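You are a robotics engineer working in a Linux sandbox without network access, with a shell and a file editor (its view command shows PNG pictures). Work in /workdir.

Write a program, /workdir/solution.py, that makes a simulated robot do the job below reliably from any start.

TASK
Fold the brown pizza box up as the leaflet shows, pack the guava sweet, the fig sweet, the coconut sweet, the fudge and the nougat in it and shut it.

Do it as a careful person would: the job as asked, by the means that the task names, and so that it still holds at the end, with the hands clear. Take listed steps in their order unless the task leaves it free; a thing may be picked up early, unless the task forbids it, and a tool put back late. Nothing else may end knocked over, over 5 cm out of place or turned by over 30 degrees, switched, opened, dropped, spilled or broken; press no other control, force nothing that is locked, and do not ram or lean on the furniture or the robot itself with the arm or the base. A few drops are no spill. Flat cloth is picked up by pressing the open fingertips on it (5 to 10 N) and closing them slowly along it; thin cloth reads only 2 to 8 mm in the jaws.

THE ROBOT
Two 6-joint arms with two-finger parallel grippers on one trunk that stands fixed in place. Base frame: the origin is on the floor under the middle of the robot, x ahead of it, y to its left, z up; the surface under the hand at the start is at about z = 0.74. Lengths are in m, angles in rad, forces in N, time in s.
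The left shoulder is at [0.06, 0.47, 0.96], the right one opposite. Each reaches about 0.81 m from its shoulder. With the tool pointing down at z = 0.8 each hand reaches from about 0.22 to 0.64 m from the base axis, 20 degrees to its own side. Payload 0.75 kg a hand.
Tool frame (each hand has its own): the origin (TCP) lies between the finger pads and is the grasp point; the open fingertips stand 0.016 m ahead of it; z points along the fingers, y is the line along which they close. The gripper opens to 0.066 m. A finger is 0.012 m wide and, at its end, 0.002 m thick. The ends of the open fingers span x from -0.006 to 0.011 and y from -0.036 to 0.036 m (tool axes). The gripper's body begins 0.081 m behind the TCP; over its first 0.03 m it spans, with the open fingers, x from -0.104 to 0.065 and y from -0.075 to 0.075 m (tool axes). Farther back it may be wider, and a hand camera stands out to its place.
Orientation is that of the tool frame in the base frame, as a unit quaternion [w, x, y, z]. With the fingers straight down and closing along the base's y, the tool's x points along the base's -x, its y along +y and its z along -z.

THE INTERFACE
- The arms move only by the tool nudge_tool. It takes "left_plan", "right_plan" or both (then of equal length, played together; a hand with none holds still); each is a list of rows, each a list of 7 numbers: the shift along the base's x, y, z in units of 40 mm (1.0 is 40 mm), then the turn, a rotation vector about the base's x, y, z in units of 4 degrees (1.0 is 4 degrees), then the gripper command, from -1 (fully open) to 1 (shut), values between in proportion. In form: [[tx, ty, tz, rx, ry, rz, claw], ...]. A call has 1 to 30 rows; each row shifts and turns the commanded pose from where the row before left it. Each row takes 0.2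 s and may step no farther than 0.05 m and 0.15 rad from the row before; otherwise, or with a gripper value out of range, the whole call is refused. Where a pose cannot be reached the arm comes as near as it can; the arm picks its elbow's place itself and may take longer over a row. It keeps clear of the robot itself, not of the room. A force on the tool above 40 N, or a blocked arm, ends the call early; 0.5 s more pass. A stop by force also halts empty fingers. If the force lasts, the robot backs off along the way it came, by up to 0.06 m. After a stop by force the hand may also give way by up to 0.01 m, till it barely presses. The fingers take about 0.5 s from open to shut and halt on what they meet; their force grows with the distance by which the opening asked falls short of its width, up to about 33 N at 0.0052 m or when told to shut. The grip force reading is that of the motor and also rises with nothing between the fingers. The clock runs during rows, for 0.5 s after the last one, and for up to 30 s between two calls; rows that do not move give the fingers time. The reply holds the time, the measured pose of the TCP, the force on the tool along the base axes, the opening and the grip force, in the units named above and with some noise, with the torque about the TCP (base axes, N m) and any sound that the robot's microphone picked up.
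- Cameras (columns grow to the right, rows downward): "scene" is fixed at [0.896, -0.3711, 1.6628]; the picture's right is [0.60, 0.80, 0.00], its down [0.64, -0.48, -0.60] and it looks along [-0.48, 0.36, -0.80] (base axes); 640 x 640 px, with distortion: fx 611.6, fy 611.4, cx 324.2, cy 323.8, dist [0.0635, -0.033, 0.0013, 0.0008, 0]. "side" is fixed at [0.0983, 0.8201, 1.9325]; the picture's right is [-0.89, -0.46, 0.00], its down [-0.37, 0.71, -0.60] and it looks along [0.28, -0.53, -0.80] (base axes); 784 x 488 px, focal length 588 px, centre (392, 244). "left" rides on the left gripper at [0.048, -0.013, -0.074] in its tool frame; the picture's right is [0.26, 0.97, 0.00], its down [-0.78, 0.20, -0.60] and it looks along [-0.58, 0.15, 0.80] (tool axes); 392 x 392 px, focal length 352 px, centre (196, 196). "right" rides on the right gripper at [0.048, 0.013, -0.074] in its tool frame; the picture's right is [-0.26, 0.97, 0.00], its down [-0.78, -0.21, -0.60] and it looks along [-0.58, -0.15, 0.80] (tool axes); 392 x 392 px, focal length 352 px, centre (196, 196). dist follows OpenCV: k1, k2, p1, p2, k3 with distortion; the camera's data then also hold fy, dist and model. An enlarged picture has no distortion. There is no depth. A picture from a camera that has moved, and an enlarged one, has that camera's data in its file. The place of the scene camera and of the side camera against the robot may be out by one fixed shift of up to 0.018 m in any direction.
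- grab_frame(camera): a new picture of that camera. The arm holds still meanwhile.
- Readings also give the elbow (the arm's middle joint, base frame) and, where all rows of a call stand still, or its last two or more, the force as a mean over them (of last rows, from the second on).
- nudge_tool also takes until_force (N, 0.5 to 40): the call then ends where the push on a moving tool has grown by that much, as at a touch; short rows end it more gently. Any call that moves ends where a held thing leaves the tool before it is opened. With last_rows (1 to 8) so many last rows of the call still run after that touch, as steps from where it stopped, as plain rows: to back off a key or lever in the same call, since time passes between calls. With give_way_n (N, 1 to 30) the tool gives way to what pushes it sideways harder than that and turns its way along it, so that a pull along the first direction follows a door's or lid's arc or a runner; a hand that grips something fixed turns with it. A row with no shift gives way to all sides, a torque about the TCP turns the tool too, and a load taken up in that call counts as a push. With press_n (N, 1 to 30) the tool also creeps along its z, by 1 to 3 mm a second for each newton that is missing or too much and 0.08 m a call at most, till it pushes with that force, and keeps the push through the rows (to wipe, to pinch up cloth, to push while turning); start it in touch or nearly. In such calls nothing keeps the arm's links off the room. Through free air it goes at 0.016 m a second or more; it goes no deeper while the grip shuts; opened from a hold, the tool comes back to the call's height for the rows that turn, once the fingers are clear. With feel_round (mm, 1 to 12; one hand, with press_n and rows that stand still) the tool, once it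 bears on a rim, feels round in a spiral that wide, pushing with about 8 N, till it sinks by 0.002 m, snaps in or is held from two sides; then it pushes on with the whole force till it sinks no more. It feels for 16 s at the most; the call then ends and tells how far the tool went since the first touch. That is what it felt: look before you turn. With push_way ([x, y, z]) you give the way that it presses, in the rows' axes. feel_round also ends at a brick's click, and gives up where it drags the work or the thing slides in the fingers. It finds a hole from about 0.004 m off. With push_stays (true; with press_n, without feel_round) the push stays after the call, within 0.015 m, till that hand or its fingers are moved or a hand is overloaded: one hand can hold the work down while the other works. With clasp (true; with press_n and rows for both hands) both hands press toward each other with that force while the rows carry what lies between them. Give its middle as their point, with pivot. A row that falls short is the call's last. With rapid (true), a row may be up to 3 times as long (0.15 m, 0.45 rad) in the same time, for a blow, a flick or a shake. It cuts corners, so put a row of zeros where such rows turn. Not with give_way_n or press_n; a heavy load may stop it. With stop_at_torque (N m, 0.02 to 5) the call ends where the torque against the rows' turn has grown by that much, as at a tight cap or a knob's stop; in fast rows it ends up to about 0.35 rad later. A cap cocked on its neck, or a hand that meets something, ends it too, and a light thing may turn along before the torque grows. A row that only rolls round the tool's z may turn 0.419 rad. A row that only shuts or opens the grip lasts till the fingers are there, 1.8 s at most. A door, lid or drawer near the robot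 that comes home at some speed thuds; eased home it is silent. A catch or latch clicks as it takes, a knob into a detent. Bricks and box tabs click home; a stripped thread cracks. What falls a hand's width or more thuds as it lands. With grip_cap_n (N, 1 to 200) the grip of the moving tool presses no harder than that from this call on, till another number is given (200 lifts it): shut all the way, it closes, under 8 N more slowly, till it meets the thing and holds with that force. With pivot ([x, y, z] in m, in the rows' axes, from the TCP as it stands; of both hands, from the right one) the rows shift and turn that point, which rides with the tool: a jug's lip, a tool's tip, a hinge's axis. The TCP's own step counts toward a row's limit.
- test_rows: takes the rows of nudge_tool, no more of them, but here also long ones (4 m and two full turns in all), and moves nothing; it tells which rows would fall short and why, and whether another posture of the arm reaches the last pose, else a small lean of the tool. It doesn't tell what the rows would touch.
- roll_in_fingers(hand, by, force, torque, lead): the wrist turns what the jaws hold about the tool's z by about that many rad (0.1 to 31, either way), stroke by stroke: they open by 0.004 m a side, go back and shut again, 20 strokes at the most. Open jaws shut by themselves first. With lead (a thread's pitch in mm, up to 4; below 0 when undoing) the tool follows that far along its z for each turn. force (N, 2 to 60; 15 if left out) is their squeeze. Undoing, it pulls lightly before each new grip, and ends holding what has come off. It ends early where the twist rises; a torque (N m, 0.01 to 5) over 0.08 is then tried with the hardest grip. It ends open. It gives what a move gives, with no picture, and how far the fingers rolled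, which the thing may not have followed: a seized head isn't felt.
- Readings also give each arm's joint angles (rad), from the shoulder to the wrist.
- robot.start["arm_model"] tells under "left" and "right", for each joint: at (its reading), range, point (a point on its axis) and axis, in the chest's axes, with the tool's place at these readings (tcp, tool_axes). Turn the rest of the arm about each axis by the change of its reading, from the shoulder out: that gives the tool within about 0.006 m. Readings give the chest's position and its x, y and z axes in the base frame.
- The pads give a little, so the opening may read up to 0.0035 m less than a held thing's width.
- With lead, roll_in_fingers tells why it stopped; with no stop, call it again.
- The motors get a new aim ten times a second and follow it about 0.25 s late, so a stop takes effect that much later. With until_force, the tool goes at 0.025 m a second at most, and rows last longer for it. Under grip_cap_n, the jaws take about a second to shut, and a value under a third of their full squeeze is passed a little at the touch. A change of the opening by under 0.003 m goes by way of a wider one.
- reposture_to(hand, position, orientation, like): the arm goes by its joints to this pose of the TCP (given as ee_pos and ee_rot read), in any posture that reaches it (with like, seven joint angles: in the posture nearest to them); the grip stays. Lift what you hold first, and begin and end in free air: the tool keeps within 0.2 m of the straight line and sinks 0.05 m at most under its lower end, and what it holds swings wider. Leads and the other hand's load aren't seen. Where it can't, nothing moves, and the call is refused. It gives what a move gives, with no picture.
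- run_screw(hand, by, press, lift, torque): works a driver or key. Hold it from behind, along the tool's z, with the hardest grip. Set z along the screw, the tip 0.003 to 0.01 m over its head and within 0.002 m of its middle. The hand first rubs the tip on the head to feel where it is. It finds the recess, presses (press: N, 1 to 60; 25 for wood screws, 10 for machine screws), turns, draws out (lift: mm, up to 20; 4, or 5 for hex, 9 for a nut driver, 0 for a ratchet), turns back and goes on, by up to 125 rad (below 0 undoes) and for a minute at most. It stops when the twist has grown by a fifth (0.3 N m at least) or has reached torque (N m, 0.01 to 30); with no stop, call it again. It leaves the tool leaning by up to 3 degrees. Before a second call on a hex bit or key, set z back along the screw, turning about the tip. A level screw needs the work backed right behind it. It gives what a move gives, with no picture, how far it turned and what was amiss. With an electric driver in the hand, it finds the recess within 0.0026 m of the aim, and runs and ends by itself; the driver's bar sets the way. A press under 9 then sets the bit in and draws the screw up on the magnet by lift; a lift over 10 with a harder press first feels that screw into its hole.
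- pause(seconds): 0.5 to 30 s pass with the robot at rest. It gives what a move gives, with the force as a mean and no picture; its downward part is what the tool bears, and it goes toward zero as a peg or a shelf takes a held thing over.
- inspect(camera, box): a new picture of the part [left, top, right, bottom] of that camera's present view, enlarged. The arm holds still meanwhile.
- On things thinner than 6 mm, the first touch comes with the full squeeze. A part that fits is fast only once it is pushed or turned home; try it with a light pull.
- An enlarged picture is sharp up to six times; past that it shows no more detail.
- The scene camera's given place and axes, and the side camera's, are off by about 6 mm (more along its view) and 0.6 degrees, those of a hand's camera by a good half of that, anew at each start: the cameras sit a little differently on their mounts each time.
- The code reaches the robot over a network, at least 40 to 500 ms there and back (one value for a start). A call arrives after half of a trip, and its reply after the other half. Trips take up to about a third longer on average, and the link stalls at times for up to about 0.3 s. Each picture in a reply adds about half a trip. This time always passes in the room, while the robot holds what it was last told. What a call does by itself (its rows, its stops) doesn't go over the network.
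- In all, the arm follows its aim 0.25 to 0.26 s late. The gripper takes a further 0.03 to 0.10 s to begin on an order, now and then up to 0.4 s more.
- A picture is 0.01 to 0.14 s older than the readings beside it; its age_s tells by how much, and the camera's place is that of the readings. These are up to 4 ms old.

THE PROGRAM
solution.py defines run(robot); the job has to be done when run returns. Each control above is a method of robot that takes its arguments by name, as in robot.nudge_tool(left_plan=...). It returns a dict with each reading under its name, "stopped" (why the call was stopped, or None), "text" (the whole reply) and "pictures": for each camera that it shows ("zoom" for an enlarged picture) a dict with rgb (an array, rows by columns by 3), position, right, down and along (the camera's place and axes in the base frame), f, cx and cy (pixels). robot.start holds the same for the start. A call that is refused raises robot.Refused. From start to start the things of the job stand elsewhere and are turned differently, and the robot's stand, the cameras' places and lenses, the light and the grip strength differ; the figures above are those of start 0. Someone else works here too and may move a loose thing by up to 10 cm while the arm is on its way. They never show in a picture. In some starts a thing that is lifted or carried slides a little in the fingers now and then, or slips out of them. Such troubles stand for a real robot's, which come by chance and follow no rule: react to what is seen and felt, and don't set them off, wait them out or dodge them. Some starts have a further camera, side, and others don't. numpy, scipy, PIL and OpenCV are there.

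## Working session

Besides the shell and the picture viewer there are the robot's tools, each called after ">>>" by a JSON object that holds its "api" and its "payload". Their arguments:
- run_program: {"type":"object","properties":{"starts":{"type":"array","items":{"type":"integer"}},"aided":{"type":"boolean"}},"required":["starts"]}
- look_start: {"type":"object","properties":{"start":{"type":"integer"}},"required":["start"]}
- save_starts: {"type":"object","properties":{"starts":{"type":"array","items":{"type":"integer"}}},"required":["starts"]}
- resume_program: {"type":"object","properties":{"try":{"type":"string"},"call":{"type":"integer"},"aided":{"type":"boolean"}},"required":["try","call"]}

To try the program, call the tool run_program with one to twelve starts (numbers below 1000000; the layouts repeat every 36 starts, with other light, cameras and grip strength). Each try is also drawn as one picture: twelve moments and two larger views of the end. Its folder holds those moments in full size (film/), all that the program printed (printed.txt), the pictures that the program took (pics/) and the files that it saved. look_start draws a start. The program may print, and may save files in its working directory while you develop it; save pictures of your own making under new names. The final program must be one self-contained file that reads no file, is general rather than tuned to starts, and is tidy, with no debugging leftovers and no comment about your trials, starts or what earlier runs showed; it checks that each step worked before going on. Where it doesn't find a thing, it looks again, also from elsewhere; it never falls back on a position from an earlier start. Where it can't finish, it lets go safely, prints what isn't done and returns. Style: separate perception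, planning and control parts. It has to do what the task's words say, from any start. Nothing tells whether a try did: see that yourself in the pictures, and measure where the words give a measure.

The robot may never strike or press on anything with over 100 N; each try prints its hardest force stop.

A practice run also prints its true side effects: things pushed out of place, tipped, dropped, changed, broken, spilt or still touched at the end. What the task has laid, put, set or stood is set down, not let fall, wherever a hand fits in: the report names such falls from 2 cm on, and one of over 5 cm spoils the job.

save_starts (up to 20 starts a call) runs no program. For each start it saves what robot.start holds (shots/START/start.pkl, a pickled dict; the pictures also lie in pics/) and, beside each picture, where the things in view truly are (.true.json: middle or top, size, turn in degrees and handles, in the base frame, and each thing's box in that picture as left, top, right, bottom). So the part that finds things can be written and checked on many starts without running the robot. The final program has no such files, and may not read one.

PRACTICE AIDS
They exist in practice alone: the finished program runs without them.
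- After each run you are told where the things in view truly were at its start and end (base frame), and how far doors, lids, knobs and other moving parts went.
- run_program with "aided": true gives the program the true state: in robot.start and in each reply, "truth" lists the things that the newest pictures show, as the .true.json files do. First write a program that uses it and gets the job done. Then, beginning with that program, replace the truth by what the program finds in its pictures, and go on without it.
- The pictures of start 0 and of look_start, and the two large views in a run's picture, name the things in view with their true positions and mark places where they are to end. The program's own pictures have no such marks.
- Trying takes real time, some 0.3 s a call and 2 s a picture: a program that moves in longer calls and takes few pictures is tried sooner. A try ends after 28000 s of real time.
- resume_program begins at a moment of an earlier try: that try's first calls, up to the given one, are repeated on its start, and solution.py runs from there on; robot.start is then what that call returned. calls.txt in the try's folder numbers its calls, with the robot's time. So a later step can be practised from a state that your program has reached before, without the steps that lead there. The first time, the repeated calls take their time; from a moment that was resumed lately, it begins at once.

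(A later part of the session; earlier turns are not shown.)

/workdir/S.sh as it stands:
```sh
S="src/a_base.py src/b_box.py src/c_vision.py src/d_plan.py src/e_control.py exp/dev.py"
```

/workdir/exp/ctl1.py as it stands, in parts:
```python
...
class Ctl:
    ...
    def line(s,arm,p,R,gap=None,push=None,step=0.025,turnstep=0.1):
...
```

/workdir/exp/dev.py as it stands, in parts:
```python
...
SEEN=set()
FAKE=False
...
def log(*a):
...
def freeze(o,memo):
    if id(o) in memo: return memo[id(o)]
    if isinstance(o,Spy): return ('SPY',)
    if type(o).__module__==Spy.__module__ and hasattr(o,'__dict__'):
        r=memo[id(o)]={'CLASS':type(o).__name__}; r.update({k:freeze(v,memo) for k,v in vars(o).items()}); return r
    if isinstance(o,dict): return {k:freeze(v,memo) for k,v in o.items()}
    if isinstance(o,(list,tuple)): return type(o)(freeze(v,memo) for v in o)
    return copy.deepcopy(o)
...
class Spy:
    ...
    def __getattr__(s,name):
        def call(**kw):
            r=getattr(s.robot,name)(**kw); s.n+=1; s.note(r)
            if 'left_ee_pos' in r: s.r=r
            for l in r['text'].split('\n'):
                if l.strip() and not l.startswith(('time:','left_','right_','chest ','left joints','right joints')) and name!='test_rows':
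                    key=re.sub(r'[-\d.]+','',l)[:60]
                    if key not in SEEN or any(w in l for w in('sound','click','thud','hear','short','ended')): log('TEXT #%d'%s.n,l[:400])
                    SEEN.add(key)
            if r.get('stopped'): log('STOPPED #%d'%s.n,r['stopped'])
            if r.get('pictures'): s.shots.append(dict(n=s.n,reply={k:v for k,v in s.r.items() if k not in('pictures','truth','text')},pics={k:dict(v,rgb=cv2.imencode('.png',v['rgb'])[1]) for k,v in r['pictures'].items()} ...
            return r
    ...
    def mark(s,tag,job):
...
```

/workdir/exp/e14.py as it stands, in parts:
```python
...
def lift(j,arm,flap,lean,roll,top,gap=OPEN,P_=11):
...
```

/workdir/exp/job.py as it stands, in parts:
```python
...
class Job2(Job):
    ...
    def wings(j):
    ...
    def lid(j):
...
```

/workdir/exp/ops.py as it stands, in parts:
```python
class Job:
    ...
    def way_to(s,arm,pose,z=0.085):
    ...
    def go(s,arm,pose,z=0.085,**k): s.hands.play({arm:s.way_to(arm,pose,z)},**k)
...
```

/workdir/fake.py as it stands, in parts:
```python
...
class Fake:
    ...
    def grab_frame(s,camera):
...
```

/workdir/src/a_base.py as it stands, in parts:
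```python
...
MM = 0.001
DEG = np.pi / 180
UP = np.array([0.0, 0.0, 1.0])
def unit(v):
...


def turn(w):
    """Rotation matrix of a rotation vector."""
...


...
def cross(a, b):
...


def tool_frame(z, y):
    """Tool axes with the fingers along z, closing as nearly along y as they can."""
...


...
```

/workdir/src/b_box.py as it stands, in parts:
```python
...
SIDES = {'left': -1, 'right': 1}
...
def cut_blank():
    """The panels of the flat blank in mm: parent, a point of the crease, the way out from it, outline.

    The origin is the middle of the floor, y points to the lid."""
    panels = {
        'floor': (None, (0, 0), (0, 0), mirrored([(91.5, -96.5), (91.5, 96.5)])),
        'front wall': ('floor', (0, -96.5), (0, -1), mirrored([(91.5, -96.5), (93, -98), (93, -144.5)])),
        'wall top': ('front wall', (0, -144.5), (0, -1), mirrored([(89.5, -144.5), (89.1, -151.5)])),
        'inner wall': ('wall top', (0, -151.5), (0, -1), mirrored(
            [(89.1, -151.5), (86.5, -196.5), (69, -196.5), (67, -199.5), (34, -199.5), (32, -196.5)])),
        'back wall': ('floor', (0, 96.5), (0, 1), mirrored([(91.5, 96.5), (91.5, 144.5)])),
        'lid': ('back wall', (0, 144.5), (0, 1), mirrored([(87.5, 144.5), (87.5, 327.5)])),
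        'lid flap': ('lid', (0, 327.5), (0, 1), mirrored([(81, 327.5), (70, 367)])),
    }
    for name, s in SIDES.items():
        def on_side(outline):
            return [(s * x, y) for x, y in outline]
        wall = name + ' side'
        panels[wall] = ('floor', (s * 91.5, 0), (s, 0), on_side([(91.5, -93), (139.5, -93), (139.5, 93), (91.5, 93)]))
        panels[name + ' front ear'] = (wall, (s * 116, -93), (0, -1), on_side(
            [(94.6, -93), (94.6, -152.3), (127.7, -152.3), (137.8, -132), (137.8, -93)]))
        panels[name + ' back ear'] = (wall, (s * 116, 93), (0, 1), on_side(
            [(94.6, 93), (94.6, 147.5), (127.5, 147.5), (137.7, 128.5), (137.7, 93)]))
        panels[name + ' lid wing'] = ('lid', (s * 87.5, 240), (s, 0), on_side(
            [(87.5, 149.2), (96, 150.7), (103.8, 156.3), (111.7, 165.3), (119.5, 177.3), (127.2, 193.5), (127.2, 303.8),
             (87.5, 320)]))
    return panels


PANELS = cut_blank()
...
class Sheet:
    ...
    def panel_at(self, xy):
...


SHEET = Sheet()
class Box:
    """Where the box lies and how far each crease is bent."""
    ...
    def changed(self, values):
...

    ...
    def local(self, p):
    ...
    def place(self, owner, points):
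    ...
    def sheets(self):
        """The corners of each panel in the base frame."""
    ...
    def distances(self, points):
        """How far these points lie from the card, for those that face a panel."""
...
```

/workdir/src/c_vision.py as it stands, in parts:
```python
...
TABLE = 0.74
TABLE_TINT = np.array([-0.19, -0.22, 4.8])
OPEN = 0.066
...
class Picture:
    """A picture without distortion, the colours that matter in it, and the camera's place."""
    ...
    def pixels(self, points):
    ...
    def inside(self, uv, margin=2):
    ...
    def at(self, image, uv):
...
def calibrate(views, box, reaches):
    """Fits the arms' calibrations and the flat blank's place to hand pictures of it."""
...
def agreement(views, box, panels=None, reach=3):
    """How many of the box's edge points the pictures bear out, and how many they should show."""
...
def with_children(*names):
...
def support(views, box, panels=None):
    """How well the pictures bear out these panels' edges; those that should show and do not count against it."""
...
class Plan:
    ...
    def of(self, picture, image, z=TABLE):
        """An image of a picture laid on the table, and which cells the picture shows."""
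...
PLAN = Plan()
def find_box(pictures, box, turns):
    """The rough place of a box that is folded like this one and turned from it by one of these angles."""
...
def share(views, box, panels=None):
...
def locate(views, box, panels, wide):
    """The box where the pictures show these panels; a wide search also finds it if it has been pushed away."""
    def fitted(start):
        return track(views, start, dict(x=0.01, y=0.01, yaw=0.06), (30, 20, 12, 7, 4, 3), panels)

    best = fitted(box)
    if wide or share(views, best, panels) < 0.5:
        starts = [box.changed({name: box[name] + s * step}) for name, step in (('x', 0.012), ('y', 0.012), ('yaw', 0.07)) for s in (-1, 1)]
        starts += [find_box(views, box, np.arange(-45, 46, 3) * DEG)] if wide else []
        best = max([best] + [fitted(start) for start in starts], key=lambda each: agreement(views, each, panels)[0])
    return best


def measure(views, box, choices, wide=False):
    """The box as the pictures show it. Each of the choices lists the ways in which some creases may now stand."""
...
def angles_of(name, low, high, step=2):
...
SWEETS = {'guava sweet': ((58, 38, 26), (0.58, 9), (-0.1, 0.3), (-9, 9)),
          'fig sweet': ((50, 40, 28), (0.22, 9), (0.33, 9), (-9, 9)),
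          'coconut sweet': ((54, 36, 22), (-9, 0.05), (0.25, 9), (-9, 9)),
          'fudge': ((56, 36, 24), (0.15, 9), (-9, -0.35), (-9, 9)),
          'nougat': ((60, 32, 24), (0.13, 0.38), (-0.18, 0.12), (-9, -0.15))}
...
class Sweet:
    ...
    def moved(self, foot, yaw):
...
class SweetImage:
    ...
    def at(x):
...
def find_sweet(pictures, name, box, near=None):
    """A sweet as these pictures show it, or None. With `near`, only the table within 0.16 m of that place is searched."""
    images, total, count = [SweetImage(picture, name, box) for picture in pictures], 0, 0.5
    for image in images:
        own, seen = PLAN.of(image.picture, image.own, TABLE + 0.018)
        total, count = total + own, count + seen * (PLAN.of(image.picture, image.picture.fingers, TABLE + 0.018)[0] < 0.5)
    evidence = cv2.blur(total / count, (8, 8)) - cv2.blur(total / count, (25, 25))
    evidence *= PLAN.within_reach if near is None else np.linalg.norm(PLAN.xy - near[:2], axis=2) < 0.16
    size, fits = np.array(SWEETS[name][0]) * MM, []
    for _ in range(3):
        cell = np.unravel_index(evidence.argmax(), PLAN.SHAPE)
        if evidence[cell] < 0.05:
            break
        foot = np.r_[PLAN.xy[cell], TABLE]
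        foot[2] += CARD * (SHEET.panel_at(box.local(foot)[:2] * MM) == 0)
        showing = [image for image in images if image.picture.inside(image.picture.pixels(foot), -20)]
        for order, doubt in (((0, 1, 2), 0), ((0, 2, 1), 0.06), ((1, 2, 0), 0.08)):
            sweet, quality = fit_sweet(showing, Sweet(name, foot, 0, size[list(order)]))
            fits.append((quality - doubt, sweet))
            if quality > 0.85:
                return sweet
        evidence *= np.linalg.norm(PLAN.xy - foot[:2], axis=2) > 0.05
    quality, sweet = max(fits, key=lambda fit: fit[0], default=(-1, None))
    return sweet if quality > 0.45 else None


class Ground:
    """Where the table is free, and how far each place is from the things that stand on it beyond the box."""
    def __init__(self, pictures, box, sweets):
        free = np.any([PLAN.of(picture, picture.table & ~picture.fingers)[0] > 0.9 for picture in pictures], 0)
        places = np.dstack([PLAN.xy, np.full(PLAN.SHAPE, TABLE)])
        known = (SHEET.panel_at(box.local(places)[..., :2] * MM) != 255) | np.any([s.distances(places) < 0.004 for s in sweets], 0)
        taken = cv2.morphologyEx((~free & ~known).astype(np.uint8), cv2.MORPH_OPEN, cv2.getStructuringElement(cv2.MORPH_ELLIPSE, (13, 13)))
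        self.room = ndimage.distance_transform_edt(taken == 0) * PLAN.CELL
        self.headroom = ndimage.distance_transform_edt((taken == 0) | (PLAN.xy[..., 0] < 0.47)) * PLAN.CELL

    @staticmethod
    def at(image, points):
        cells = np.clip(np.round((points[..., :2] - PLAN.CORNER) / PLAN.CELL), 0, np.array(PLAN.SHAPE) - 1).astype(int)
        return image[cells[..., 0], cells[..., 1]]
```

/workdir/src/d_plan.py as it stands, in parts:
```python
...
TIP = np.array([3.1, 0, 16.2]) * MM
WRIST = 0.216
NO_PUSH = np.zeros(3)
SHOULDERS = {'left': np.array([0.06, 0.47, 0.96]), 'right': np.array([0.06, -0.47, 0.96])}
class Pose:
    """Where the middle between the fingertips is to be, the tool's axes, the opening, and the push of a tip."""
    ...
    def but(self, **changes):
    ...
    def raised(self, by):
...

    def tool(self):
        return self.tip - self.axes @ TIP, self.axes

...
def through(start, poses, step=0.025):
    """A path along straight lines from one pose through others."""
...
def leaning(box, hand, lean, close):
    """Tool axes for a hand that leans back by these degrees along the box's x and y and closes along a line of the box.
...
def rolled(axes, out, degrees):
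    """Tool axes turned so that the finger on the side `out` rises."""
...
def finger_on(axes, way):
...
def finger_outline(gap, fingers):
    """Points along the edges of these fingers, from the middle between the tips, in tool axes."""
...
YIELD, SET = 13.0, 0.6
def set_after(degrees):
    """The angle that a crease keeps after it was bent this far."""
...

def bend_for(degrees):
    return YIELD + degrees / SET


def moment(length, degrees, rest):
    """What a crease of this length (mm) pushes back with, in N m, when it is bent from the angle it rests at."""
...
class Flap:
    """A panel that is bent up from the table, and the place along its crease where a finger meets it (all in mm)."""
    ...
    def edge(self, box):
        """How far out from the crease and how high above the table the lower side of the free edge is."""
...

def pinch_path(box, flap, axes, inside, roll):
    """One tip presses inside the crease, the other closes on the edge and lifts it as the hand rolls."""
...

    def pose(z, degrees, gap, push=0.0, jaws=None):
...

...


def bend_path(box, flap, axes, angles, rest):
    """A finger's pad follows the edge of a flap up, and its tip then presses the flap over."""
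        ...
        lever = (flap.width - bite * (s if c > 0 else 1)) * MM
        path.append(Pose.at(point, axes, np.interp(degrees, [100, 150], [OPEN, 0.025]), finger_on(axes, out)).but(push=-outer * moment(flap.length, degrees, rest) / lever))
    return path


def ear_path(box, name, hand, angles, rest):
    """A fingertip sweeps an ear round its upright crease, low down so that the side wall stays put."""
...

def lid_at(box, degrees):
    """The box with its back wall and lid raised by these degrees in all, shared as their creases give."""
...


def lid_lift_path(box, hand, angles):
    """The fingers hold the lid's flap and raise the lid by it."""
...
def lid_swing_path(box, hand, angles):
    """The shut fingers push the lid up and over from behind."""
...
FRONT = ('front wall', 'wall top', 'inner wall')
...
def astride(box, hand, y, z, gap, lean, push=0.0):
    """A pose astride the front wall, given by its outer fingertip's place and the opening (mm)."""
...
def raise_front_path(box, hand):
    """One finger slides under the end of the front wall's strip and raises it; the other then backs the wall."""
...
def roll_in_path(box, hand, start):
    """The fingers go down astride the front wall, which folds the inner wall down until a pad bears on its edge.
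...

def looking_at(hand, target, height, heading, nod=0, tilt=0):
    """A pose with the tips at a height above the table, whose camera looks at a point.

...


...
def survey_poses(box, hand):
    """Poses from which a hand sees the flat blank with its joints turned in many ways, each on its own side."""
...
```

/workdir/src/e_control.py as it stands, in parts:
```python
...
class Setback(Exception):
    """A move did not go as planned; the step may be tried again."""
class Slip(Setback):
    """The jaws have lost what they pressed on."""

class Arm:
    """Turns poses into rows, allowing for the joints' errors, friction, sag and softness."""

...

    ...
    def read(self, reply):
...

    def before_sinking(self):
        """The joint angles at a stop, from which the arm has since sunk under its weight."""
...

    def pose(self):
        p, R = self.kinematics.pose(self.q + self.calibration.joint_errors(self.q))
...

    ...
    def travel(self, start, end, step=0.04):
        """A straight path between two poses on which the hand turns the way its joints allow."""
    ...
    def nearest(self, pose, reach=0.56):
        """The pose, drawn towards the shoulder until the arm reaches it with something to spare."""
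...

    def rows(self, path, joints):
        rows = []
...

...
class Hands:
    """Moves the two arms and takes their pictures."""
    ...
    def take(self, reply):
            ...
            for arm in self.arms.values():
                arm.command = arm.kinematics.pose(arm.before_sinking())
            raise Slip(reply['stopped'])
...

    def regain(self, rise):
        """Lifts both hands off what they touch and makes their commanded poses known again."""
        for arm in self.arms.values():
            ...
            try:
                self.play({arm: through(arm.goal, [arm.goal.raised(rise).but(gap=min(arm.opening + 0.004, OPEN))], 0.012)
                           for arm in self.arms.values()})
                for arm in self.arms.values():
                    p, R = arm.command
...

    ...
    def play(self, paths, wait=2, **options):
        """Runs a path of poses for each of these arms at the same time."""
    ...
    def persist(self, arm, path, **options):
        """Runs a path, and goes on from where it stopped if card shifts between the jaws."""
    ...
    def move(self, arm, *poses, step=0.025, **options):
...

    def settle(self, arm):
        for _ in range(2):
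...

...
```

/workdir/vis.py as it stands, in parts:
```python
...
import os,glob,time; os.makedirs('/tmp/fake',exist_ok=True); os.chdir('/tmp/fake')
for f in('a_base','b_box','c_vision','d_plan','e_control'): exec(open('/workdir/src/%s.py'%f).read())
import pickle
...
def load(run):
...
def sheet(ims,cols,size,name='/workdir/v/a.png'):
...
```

View /workdir/v/a.png

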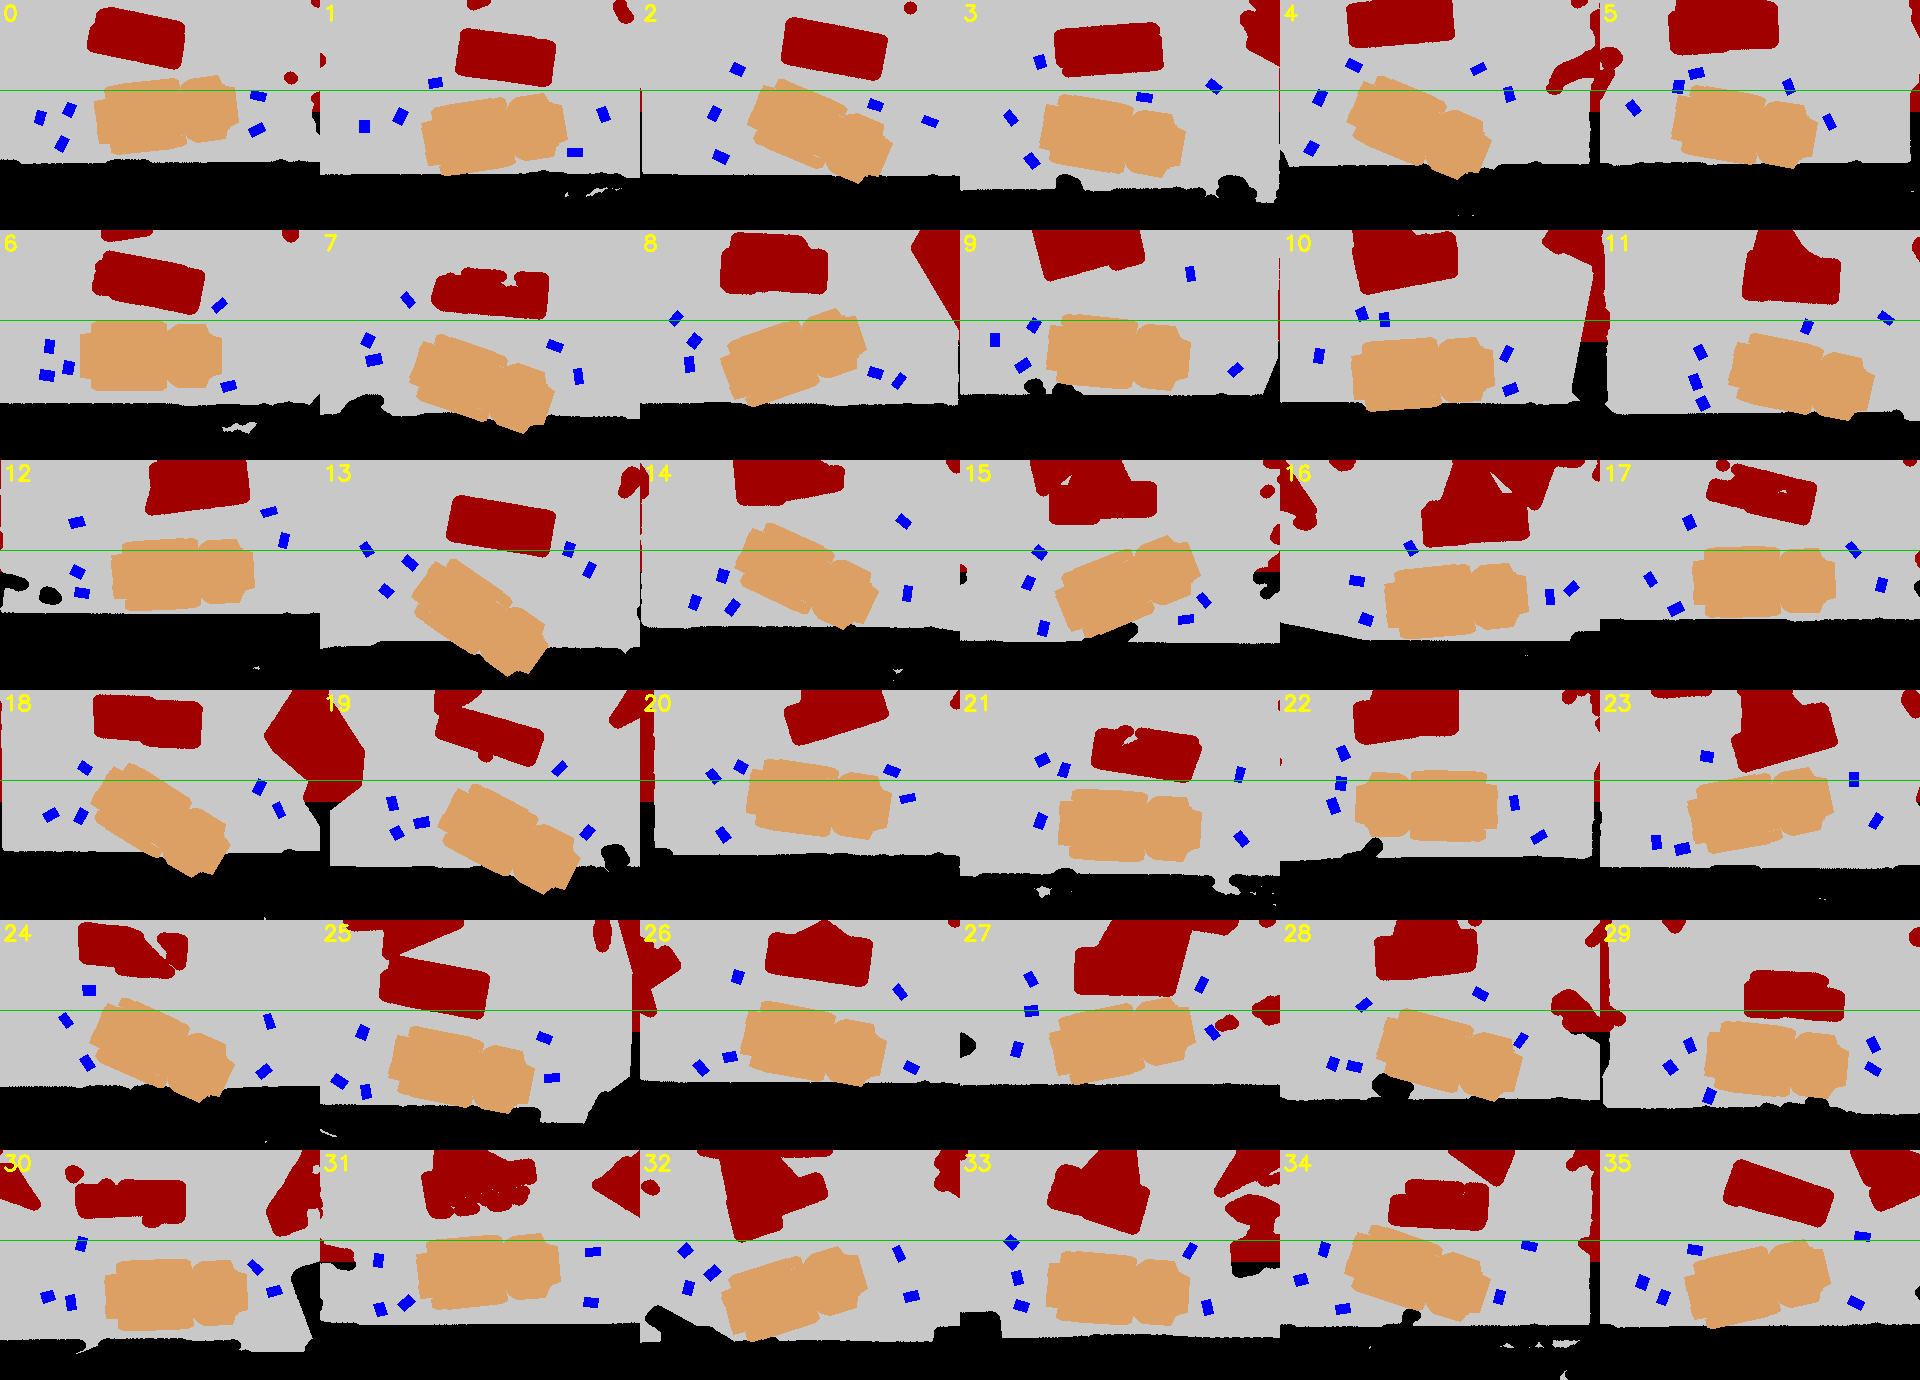

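```bash
cd /workdir; cat > /tmp/t.py <<'E'
exec(open('/workdir/vis.py').read())
L=pickle.load(open('/workdir/layouts.pkl','rb')); out=[]; ims=[]
for i in range(36):
    st=pickle.load(open(f'/workdir/shots/{i}/start.pkl','rb')); P=[Picture(st['pictures'][c]) for c in st['pictures'] if c in('scene','side')]
    free=np.any([PLAN.of(p,p.table)[0]>.9 for p in P],0)[:,100:300]; e=np.argmax(free&np.roll(free,-2,0)&np.roll(free,-4,0),0)*4
    out.append((i,int(np.percentile(e,20)),int(L[i]['brown pizza box']['centre'][0]*1000)))
    if i in(0,9,13): 
        im=np.ascontiguousarray(st['pictures']['scene']['rgb'][...,::-1]); 
        for x in(.18,.26): a,b=P[0].pixels(np.array([[x,-.5,.74],[x,.5,.74]])).astype(int); cv2.line(im,a,b,(0,0,255),1)
        ims.append(im)
print(sorted(out,key=lambda o:o[1])); sheet(ims,3,520)
E
python3 /tmp/t.py
```

```text
[(32, 156, 324), (30, 160, 340), (3, 164, 384), (29, 168, 364), (25, 171, 332), (33, 172, 367), (7, 180, 327), (21, 184, 378), (11, 188, 344), (15, 188, 387), (13, 196, 332), (16, 196, 353), (28, 204, 397), (23, 208, 427), (19, 212, 358), (34, 216, 448), (35, 216, 370), (2, 220, 423), (6, 220, 416), (8, 220, 387), (31, 220, 431), (1, 224, 373), (10, 228, 342), (14, 252, 485), (22, 252, 456), (24, 252, 428), (4, 260, 436), (9, 260, 433), (20, 260, 489), (27, 264, 424), (0, 268, 454), (5, 268, 420), (18, 272, 437), (26, 272, 435), (17, 280, 432), (12, 304, 461)]
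```

View /workdir/v/a.png

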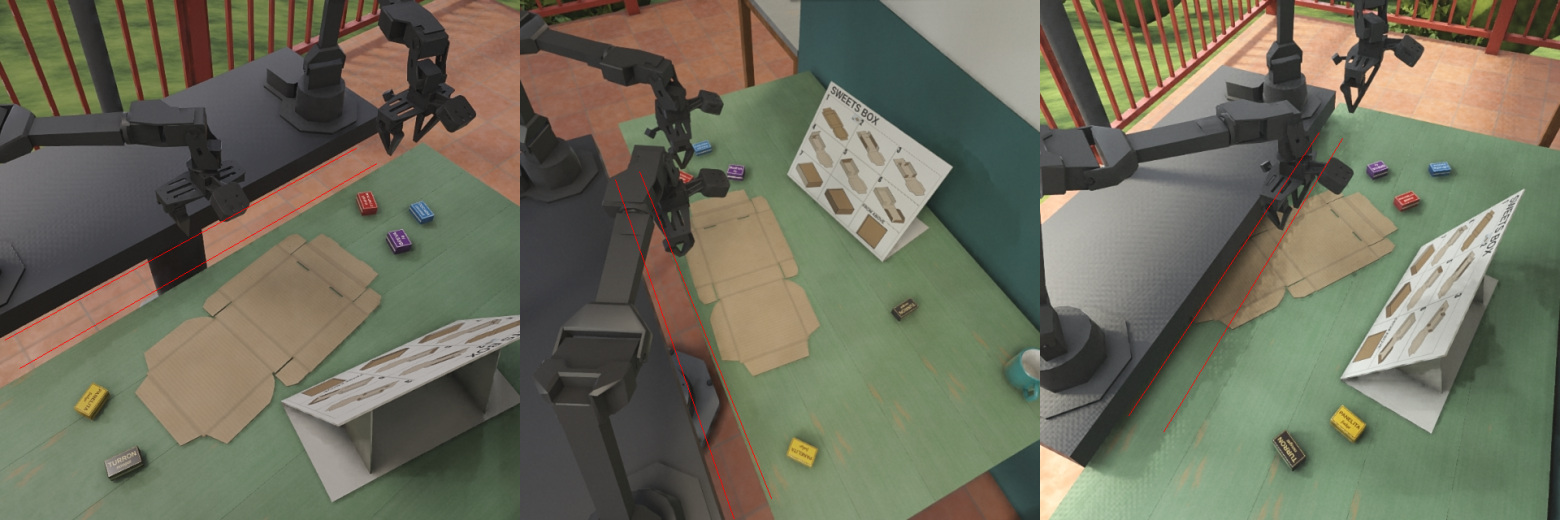

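```bash
cd /workdir; python3 - <<'E'
s=open('src/c_vision.py').read()
s=s.replace("TABLE_TINT = np.array([-0.19, -0.22, 4.8])","TABLE_TINT = np.array([-0.16, -0.23, 4.8])")
s=s.replace("    if wide or share(views, best, panels) < 0.5:\n","    if wide:\n").replace("        starts += [find_box(views, box, np.arange(-45, 46, 3) * DEG)] if wide else []\n","        starts.append(find_box(views, box, np.arange(-45, 46, 3) * DEG))\n")
s=s.replace("""        self.room = ndimage.distance_transform_edt(taken == 0) * PLAN.CELL
        self.headroom = ndimage.distance_transform_edt((taken == 0) | (PLAN.xy[..., 0] < 0.47)) * PLAN.CELL
""","""        beyond = (taken > 0) & (PLAN.xy[..., 0] > 0.47) & (np.abs(PLAN.xy[..., 1]) < 0.5)
        self.room, self.headroom = ((ndimage.distance_transform_edt(~mask) - ndimage.distance_transform_edt(mask)) * PLAN.CELL
                                    for mask in (taken > 0, beyond))
""")
s=s.replace("""        cells = np.clip(np.round((points[..., :2] - PLAN.CORNER) / PLAN.CELL), 0, np.array(PLAN.SHAPE) - 1).astype(int)
        return image[cells[..., 0], cells[..., 1]]
""","""        return ndimage.map_coordinates(image, np.moveaxis((points[..., :2] - PLAN.CORNER) / PLAN.CELL, -1, 0), order=1, mode='nearest')
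""")
open('src/c_vision.py','w').write(s)

s=open('src/d_plan.py').read()
a=s.index('def pinch_path'); b=s.index('def bend_path')
s=s[:a]+'''class Pinch:
    """Lifts the edge of a flat flap: one tip slides up to it on the table, the other holds fast on the card inside the
    crease, and the hand then rolls over that tip."""

    def __init__(self, box, flap, hand, tilt):
        self.box, self.flap, self.tilt, self.out = box, flap, tilt, box.way(*flap.out, 0)
        self.axes = leaning(box, hand, (0, 0), flap.out)
        self.outer = finger_on(self.axes, self.out)

    def open(self, z, push=0.0, jaws=None):
        point = self.flap.at(self.box, self.flap.edge(self.box)[0] + 2.5, z)
        gap = min(OPEN, (self.flap.width + 21) * MM)
        return Pose.at(point, rolled(self.axes, self.out, self.tilt), gap, self.outer, push, jaws).but(finger=0.0)

    def closed(self, roll, gap, push, pull):
        point = self.flap.at(self.box, self.flap.edge(self.box)[0] - 0.5 - gap / MM, 2.2)
        point = point + UP * max(0, gap * np.sin(-roll * DEG) - 0.0027)
        pose = Pose.at(point, rolled(self.axes, self.out, roll), gap - 0.003 * (max(roll, 0) / 30) ** 2, -self.outer, jaws=0)
        return pose.but(finger=-self.outer * gap / 2 * np.clip((roll - self.tilt) / 3, 0, 1), push=-UP * push - self.out * pull)

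    def levelling(self, gap):
        return [self.closed(self.tilt * (1 - u), gap, 14 + 6 * u, 6 * u) for u in np.arange(1, 11) / 10]

    def rolling(self, gap, first, last, step):
        return [self.closed(roll, gap, 20, 6) for roll in np.linspace(first, last, int((last - first) / step) + 1)[1:]]


def holding(box, hand, x, y, lean, gap, push):
    """The pose in which the fingertips press the card on the table."""
    return Pose.at(box.point(x, y, 3), leaning(box, hand, (0, lean), (1, 0)), gap, push=push)


def between(first, last, step):
    return np.linspace(first, last, int(abs(last - first) / step) + 2)


'''+s[b:]
s=s.replace("""        path.append(Pose.at(point, axes, np.interp(degrees, [100, 150], [OPEN, 0.025]), finger_on(axes, out)).but(push=-outer * moment(flap.length, degrees, rest) / lever))
""","""        push = -outer * moment(flap.length, degrees, rest) / lever - out * np.interp(degrees, [30, 50], [2.5, 0])
        path.append(Pose.at(point, axes, np.interp(degrees, [100, 150], [OPEN, 0.025]), finger_on(axes, out)).but(push=push))
""")
s=s.replace('''def bend_for(degrees):
    return YIELD + degrees / SET


''','')
s=s.replace('''def lid_at(box''','''def nudge_pose(box, name, hand, degrees, push=0.0):
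    """A fingertip against the outside of a side wall that stands at this angle."""
    flap = Flap(name, -40)
    out, axes = box.way(*flap.out, 0), leaning(box, hand, (0, -12), flap.out)
    return Pose.at(flap.at(box, 48 * np.cos(degrees * DEG) + 1.5, 36), axes, 0.03, finger_on(axes, out)).but(push=-out * push)


def lid_at(box''')
s=s.replace('''def looking_at(''','''def watching(box, hand, x, y, height=150, lean=5):
    """A pose from which a hand's camera looks along the box at a place of it."""
    side = 1 if hand == 'left' else -1
    axes = leaning(box, hand, (0, -lean if hand == hands_for(box)[0] else lean), (1, 0))
    along = axes @ [-0.58, side * 0.15, 0.8]
    eye = box.point(x, y, 15) + along * (height + 75) * MM / along[2]
    return Pose(eye - axes @ (np.array([0.048, -side * 0.013, -0.074]) - TIP), axes)


def hands_for(box):
    """The hand on the side of the box's front, and the one on the side of its lid."""
    return ('left', 'right') if box.way(0, -1, 0)[1] > 0 else ('right', 'left')


def looking_at(''')
s+='''

def scan_poses(hand):
    """Poses from which a hand sees its half of the table."""
    side = 1 if hand == 'left' else -1
    return [looking_at(hand, UP * TABLE, 0.27, heading, nod).but(tip=[x, side * y, TABLE + 0.27])
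            for x, y, heading, nod in ((0.3, 0.14, 15, 30), (0.42, 0.34, 30, 15), (0.42, 0.52, 15, 15), (0.3, 0.44, 70, 40))]


def standby(hand):
    return looking_at(hand, UP * TABLE, 0.2, 40).but(tip=[0.32, 0.4 if hand == 'left' else -0.4, TABLE + 0.2])
'''
open('src/d_plan.py','w').write(s)
E
cat > src/d_steps.py <<'E'


class Step:
    """One step of the leaflet: when it is done, which creases it may change, and the poses it needs room for."""

    watch = 170

    def choices(self):
        return []

    def spots(self):
        """The places of the box (mm) that need the table under them."""
        return [(x, y) for x in (-92, 92) for y in (-60, 60)]


class FoldFlap(Step):
    """A side wall, a wing or the lid's flap is lifted, and bent far enough over to stay upright."""

    def __init__(self, box, name):
        front, rear = hands_for(box)
        self.name, out = name, PANELS[name][2][0]
        if name.endswith('side'):
            far = box.way(out, 0, 0)[0] > 0
            self.hand, self.holder, self.hold, self.lean = front, rear, (-45 * out, 25, 35, 0.0, 20), -20
            self.lift, self.flap = Flap(name, -55 if far else -30), Flap(name, -20)
            self.goal, self.extra, self.dwell, self.least = 150, 6, 28, 80
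        else:
            self.hand, self.holder, self.hold, self.lean = rear, front, (0, 165, -28, 0.0, 18), 20 * abs(out)
            self.lift, self.flap, self.watch = Flap(name, 255 * abs(out)), Flap(name, 280 * abs(out)), 250
            self.goal, self.extra, self.dwell, self.least = 166 if out else 170, 0, 20, 88

    def done(self, box):
        return box[self.name] > self.least * DEG

    def choices(self):
        ears = [name for name in with_children(self.name) if name != self.name]
        return [angles_of(self.name, -2, 112)] + [angles_of(name, -50, 10) for name in ears]

    def path(self, box, angles, rest):
        out = box.way(*self.flap.out, 0)
        return bend_path(box, self.flap, rolled(leaning(box, self.hand, (0, self.lean), self.flap.out), out, -3), angles, rest)

    def poses(self, box):
        pinch = Pinch(box, self.lift, self.hand, -3.3)
        work = [pinch.open(0), pinch.closed(27, 0.055, 0, 0)] + self.path(box, [15, 90, self.goal], 0)
        return [(self.hand, pose) for pose in work] + [(self.holder, holding(box, self.holder, *self.hold))]

    def spots(self):
        return super().spots() + [tuple(self.lift.crease)]


class TuckEar(Step):
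    """An ear of a side wall is swept inwards."""

    def __init__(self, box, side, end):
        self.name, self.wall = f'{side} {end} ear', side + ' side'
        self.hand, self.holder = hands_for(box)[::1 if end == 'front' else -1]
        self.goal, self.hold = (163, (0, 190, 15, 0.04, 18)) if end == 'front' else (168, (0, -120, -15, 0.04, 18))

    def done(self, box):
        return box[self.name] > 72 * DEG

    def choices(self):
        return [angles_of(self.wall, 60, 100), angles_of(self.name, -50, 110)]

    def poses(self, box):
        work = ear_path(box.changed({self.wall: np.pi / 2}), self.name, self.hand, [-45, 20, 90, self.goal], 0)
        return [(self.hand, pose) for pose in work] + [(self.holder, holding(box, self.holder, *self.hold))]


class TrueWall(Step):
    """A side wall that the ears have pushed outwards is set upright again."""

    def __init__(self, box, side):
        self.name, self.hand = side + ' side', hands_for(box)[0]
        self.least = 85

    def done(self, box):
        return box[self.name] > self.least * DEG

    def choices(self):
        return [angles_of(self.name, 60, 100)]

    def poses(self, box):
        return [(self.hand, nudge_pose(box, self.name, self.hand, degrees)) for degrees in (62, 94)]


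class RollFront(Step):
    """The front wall is raised and rolled over the ears until its tabs click into the floor."""

    name, hold, watch = 'front wall', (0, 38, 32, 0.016, 22), 130
    STATES = [(0, 0, 0), (0, 2, 10), (10, 8, 15), (25, 10, 15), (50, 10, 15), (50, 35, 18), (50, 55, 20), (50, 55, 35),
              (50, 52, 63), (48, 30, 66), (90, 85, 95)]

    def __init__(self, box):
        self.hand, self.holder = hands_for(box)
        self.lift = Flap('wall top', 0, 'inner wall')

    def done(self, box):
        return box['front wall'] > 78 * DEG and box['wall top'] + box['inner wall'] > 150 * DEG

    def choices(self):
        return [[dict(zip(FRONT, np.array(state) * DEG)) for state in self.STATES]]

    def poses(self, box):
        work = [Pinch(box, self.lift, self.hand, -3.3).open(0), astride(box, self.hand, -99, 7, 34, 0)]
        return [(self.hand, pose) for pose in work] + [(self.holder, holding(box, self.holder, *self.hold))]


class Pack(Step):
    """The sweets go into five places of the tray that leave room for the fingers and for the lid's wings."""

    name, PLACES = 'packing', [(41, -44), (-41, -44), (0, 4), (41, 52), (-41, 52)]

    def places(self, box, hand):
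        return self.PLACES[::1 if hand == hands_for(box)[0] else -1]

    def poses(self, box):
        return [(hand, Pose(box.point(x, y, 10), leaning(box, hand, (0, 0), (0, 1))))
                for hand in hands_for(box) for x, y in self.places(box, hand)[:3]]

    @staticmethod
    def holds(box, sweet):
        corners = box.local(sweet.corners())
        return (np.abs(corners[:, 0]) < 80).all() and (np.abs(corners[:, 1] - 8) < 82).all() and corners[:, 2].max() < 45


class ShutLid(Step):
    """The back wall and the lid are swung over, with the wings and the flap inside."""

    name, watch = 'lid', 250

    def __init__(self, box):
        self.holder, self.hand = hands_for(box)

    def done(self, box):
        return box['back wall'] + box['lid'] > 172 * DEG

    def choices(self):
        return [[{name: lid_at(Box(0, 0, 0, 0), degrees)[name] for name in ('back wall', 'lid')} for degrees in range(0, 181, 2)]]

    def poses(self, box):
        work = lid_lift_path(box, self.hand, [0, 60]) + lid_swing_path(box, self.hand, [15, 90, 140, 180])
        return [(self.hand, pose) for pose in work]


def leaflet(box):
    """The folding steps in the leaflet's order."""
    sides = sorted(SIDES, key=lambda side: -box.way(SIDES[side], 0, 0)[0])
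    return ([FoldFlap(box, side + ' side') for side in sides]
            + [TuckEar(box, side, end) for end in ('back', 'front') for side in sides]
            + [TrueWall(box, side) for side in sides] + [RollFront(box)]
            + [FoldFlap(box, name) for name in (sides[0] + ' lid wing', sides[1] + ' lid wing', 'lid flap')])


def block(low, high):
    """Points on the faces of a block given in mm."""
    grid = np.stack(np.meshgrid(*(between(a, b, 16) for a, b in zip(low, high)), indexing='ij'), -1).reshape(-1, 3)
    return grid[(np.isclose(grid, low) | np.isclose(grid, high)).any(1)] * MM


HAND_BODY = np.concatenate([block((-30, -75, -100), (30, 75, -81)), block((-104, -21, -135), (-30, 21, -85)),
                            block((43, -25, -93), (65, 25, -71)), block((-30, -30, -220), (30, 30, -100))]) - TIP
PLATFORM = 0.18, 0.833
REACH = 0.592


def hand_points(pose):
    return pose.tip + np.concatenate([HAND_BODY, finger_outline(pose.gap, (-1, 1))[::6]]) @ pose.axes.T


class Room:
    """How much room the hands and the box have: the arms' reach, the robot's platform, the leaflet, the table's edge."""

    def __init__(self, ground):
        self.ground = ground

    def from_leaflet(self, points):
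        """The leaflet leans back, so a point has more room the higher it is."""
        return self.ground.at(self.ground.headroom, points - (points[..., 2:] - TABLE) * [0.45, 0, 0]).min(-1)

    def for_hand(self, hand, pose, shifts=np.zeros((1, 3))):
        """What a pose has to spare, in m, for each of these shifts."""
        points = hand_points(pose) + shifts[:, None]
        reach = REACH - np.linalg.norm(pose.tip - pose.axes[:, 2] * WRIST + shifts - SHOULDERS[hand], axis=1)
        platform = np.maximum(points[..., 0] - PLATFORM[0], (points[..., 2] - PLATFORM[1]) * 2).min(1) - 0.006
        return np.min([reach, platform, self.from_leaflet(points) - 0.008], 0)

    def for_step(self, step, box, shifts=np.zeros((1, 3))):
        spots = np.array([box.point(x, y, 0) for x, y in step.spots()]) + shifts[:, None]
        card = self.from_leaflet(np.concatenate(box.sheets()) + shifts[:, None]) - 0.004
        return np.min([self.for_hand(hand, pose, shifts) for hand, pose in step.poses(box)]
                      + [card, self.ground.at(self.ground.room, spots).min(1)], 0)

    def place_for(self, steps, box):
        """Where the box should lie for the first of these steps, and for as many of the next as can be; None if it does."""
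        side = 1 if hands_for(box)[0] == 'left' else -1
        square = box.changed(dict(x=0.0, y=0.0, yaw=np.pi * np.round(box['yaw'] / np.pi)))
        shifts = np.array([(x, side * y, 0) for x in np.arange(0.33, 0.45, 0.004) for y in np.arange(-0.01, 0.15, 0.01)])
        spare = self.for_step(steps[0], square, shifts)
        if abs(box['yaw'] - square['yaw']) < 8 * DEG and self.for_step(steps[0], box)[0] > min(0, spare.max() - 0.006):
            return None
        for step in steps[1:6]:
            both = np.minimum(spare, self.for_step(step, square, shifts))
            if both.max() < 0.005:
                break
            spare = both
        way = np.linalg.norm(shifts - box.point(0, 0, 0) * [1, 1, 0], axis=1)
        x, y, _ = shifts[np.argmax(np.minimum(spare, 0.012) - 0.02 * way)]
        return square.changed(dict(x=x, y=y))

    def drag_spots(self, box, goal):
        """For each hand, where its fingertips press the card to drag the box."""
        def spare(hand, spot):
            poses = [holding(each, hand, *spot, 0.05, 0) for each in (box, goal)]
            return min(min(self.for_hand(hand, pose)[0], self.ground.at(self.ground.room, pose.tip[None])[0] - 0.025, 0.015)
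                       for pose in poses)

        front, rear = hands_for(box)
        spots = {front: [(x, -45, -15) for x in (0, -30, 30)], rear: [(x, y, 15) for y in (190, 165) for x in (0, -45, 45)]}
        return {hand: max(spots[hand], key=lambda spot: spare(hand, spot)) for hand in spots}

    def around(self, hand, pose, box, sweets):
        """What a hand at a sweet has to spare, with the table, the box and these other sweets counted in."""
        points = hand_points(pose)
        return min([self.for_hand(hand, pose)[0], points[:len(HAND_BODY), 2].min() - TABLE - 0.012,
                    box.distances(points[points[:, 2] > TABLE + 0.012]).min()] + [each.distances(points).min() for each in sweets])

    def grip_for(self, sweet, box, others):
        """The best grip of a sweet: upright and across its width where that has room."""
        grips = [Grip(hand, across, tilt, flip) for hand in SHOULDERS for across in (1, 0) for tilt in (0, 15, 25, 35, 45, 52)
                 for flip in ((False, True) if tilt == 0 else (False,)) if sweet.size[across] < OPEN - 0.005]

        def worth(grip):
            pose = grip.pose(sweet)
            spare = min(self.around(grip.hand, pose, box, others), self.for_hand(grip.hand, pose.backed(0.05))[0])
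            own_side = (sweet.foot[1] > 0) == (grip.hand == 'left')
            return min(spare, 0.004) * 1000 - grip.tilt / 15 - 3 * (grip.across == 0) - 0.5 * grip.flip + 2 * own_side

        return max(grips, key=worth)

    def parking(self, sweet, grip, box, others):
        """The sweet on a free place of the table, near its hand and clear of wherever the box may be put."""
        side = 1 if grip.hand == 'left' else -1
        least = 0.40 if grip.hand == hands_for(box)[0] else 0.45

        def worth(parked):
            apart = min([np.linalg.norm(other.foot - parked.foot) for other in others], default=1) - 0.09
            spare = min(self.around(grip.hand, grip.pose(parked), box, others), apart,
                        self.ground.at(self.ground.room, parked.foot[None])[0] - 0.055,
                        np.linalg.norm(parked.foot - SHOULDERS[grip.hand]) - 0.33 - 0.22 * np.sin(grip.tilt * DEG))
            return min(spare, 0.01) - 0.02 * np.linalg.norm(parked.foot - sweet.foot) - 0.03 * abs(parked.foot[0] - 0.42)

        return max((sweet.moved([x, side * y, TABLE], (1 - grip.across) * np.pi / 2)
                    for x in np.arange(0.3, 0.58, 0.03) for y in np.arange(least, 0.6, 0.03)), key=worth)


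class Grip:
    """How a hand takes a sweet: across which of its sides, and by how much the fingers point away from the shoulder."""

    def __init__(self, hand, across, tilt, flip):
        self.hand, self.across, self.tilt, self.flip = hand, across, tilt, flip

    def pose(self, sweet):
        along = sweet.axes[:, 1 - self.across]
        along = along * np.sign(along @ (sweet.foot - SHOULDERS[self.hand])) * (-1 if self.flip else 1)
        axes = tool_frame(along * np.sin(self.tilt * DEG) - UP * np.cos(self.tilt * DEG), cross(UP, along))
        return Pose.at(sweet.foot + UP * max(0.007, sweet.size[2] - 0.022), axes, min(sweet.size[self.across] + 0.02, OPEN))

    def lookout(self, sweet):
        """A pose above the sweet from which the camera sees all of it."""
        pose = self.pose(sweet).backed(0.045)
        return pose.but(tip=pose.tip + pose.axes[:, 0] * 0.03 * np.cos(self.tilt * DEG) ** 2 + UP * 0.025, gap=OPEN)


def on_the_way(box, goal, count):
    return [box.changed({name: box[name] + (goal[name] - box[name]) * u for name in ('x', 'y', 'yaw')})
            for u in np.linspace(0, 1, count)]


def in_the_way(sweet, box, goal):
    """Whether the box, or the fingers at its edges, would meet a sweet here or on the way to the goal."""
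    ring = np.array([turn(UP * angle)[:, 0] * 0.03 for angle in np.arange(0, 360, 45) * DEG] + [np.zeros(3)])
    points = (sweet.corners()[::2, None] + ring).reshape(-1, 3)
    return any((SHEET.panel_at(each.local(points)[:, :2] * MM) != 255).any() for each in on_the_way(box, goal, 8))
E
python3 - <<'E'
s=open('/workdir/src/d_plan.py').read()
s=s.replace('''    def tool(self):''','''    def backed(self, by):
        return self.but(tip=self.tip - self.axes[:, 2] * by, push=NO_PUSH)

    def tool(self):''')
open('/workdir/src/d_plan.py','w').write(s)
s=open('/workdir/src/e_control.py').read()
s=s.replace('''    def rows(self, path''','''    def way_to(self, pose, height):
        """A path that goes up to a height above the table, across, and down to a pose. Far places are left and neared
        along a line from the shoulder."""
        ends = [each.raised(max(0, TABLE + height - each.tip[2])) for each in (self.goal, pose)]
        first, last = ends
        if np.linalg.norm(last.tip - first.tip) > 0.15:
            first, last = (each.but(tip=each.tip - unit((each.tip - SHOULDERS[self.name]) * [1, 1, 0]) * max(each.tip[0] - 0.52, 0))
                           for each in ends)
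        up = [self.goal.raised(0)] * bool(self.goal.push.any()) + [ends[0]] + [first] * bool(first.tip[0] < ends[0].tip[0])
        down = [ends[1]] * bool(last.tip[0] < ends[1].tip[0]) + [pose]
        return through(self.goal, up, 0.04) + self.travel(first, last) + through(last, down, 0.04)

    def rows(self, path''')
s=s.replace('''    def settle(self''','''    def go(self, poses, height=0.085, **options):
        """Takes each of these arms to its pose, over whatever is lower than the height."""
        self.play({arm: arm.way_to(pose, height) for arm, pose in poses.items()}, **options)

    def settle(self''')
s=s.replace("    def regain(self, rise):","    def regain(self, rise, keep=None):").replace("known again.\"\"\"","known again; one may keep its grip.\"\"\"")
s=s.replace("""                self.play({arm: through(arm.goal, [arm.goal.raised(rise).but(gap=min(arm.opening + 0.004, OPEN))], 0.012)
                           for arm in self.arms.values()})
""","""                gaps = {arm: 0.0 if arm is keep else min(arm.opening + 0.004, OPEN) for arm in self.arms.values()}
                self.play({arm: through(arm.goal.but(gap=gap), [arm.goal.raised(rise).but(gap=gap)], 0.012)
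                           for arm, gap in gaps.items()})
""")
a=s.index("    def before_sinking"); b=s.index("    def pose(self)")
s=s[:a]+s[b:]
s=s.replace("arm.kinematics.pose(arm.before_sinking())","arm.kinematics.pose(arm.q)")
s=s.replace('''class Arm:''','''class Unfinished(Exception):
    """The job cannot be taken any further."""


class Arm:''')
open('/workdir/src/e_control.py','w').write(s)
E
cat > src/f_job.py <<'E'


FULL_GRIP, SOFT_GRIP = 200, 5


class Job:
    """Folds the box, packs it and shuts it, and looks after each step whether it has worked."""

    def __init__(self, robot):
        self.robot, self.hands = robot, Hands(robot)
        self.arms, self.box, self.room, self.sweets = self.hands.arms, None, None, {}
        self.left_to_do = ['fold the box'] + ['pack the ' + name for name in SWEETS] + ['shut the box']

    def run(self):
        self.survey()
        steps = leaflet(self.box) + [Pack(), ShutLid(self.box)]
        for index in range(len(steps) - 2):
            self.perform(steps[index:])
        self.left_to_do.remove('fold the box')
        self.pack(steps[-2:])
        self.perform(steps[-1:])
        self.left_to_do.remove('shut the box')

    def perform(self, steps):
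        """Repeats the first of these steps until the pictures show it done."""
        step = steps[0]
        work = {FoldFlap: self.fold_flap, TuckEar: self.tuck_ear, TrueWall: self.true_wall, RollFront: self.roll_front,
                ShutLid: self.shut_lid}[type(step)]
        for _ in range(6):
            if step.done(self.box):
                return
            self.attempt(lambda: (self.make_ready(steps), work(step)))
            self.overview(step.watch, step.choices())
        if not step.done(self.box):
            raise Unfinished(f'the {step.name} did not stay in place')

    def attempt(self, work):
        """Does some work; after a setback, frees the hands and tells so."""
        try:
            work()
            return True
        except Setback:
            self.hands.regain(0.04)
            return False

    # looking

    def views_from(self, poses, height):
        """A picture of each of these hands from its pose."""
        for _ in range(3):
            goals = {self.arms[hand]: self.arms[hand].nearest(pose) for hand, pose in poses.items()}
            if self.attempt(lambda: self.hands.go(goals, height, grip_cap_n=FULL_GRIP)):
                break
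        return [self.hands.view(self.arms[hand]) for hand in poses]

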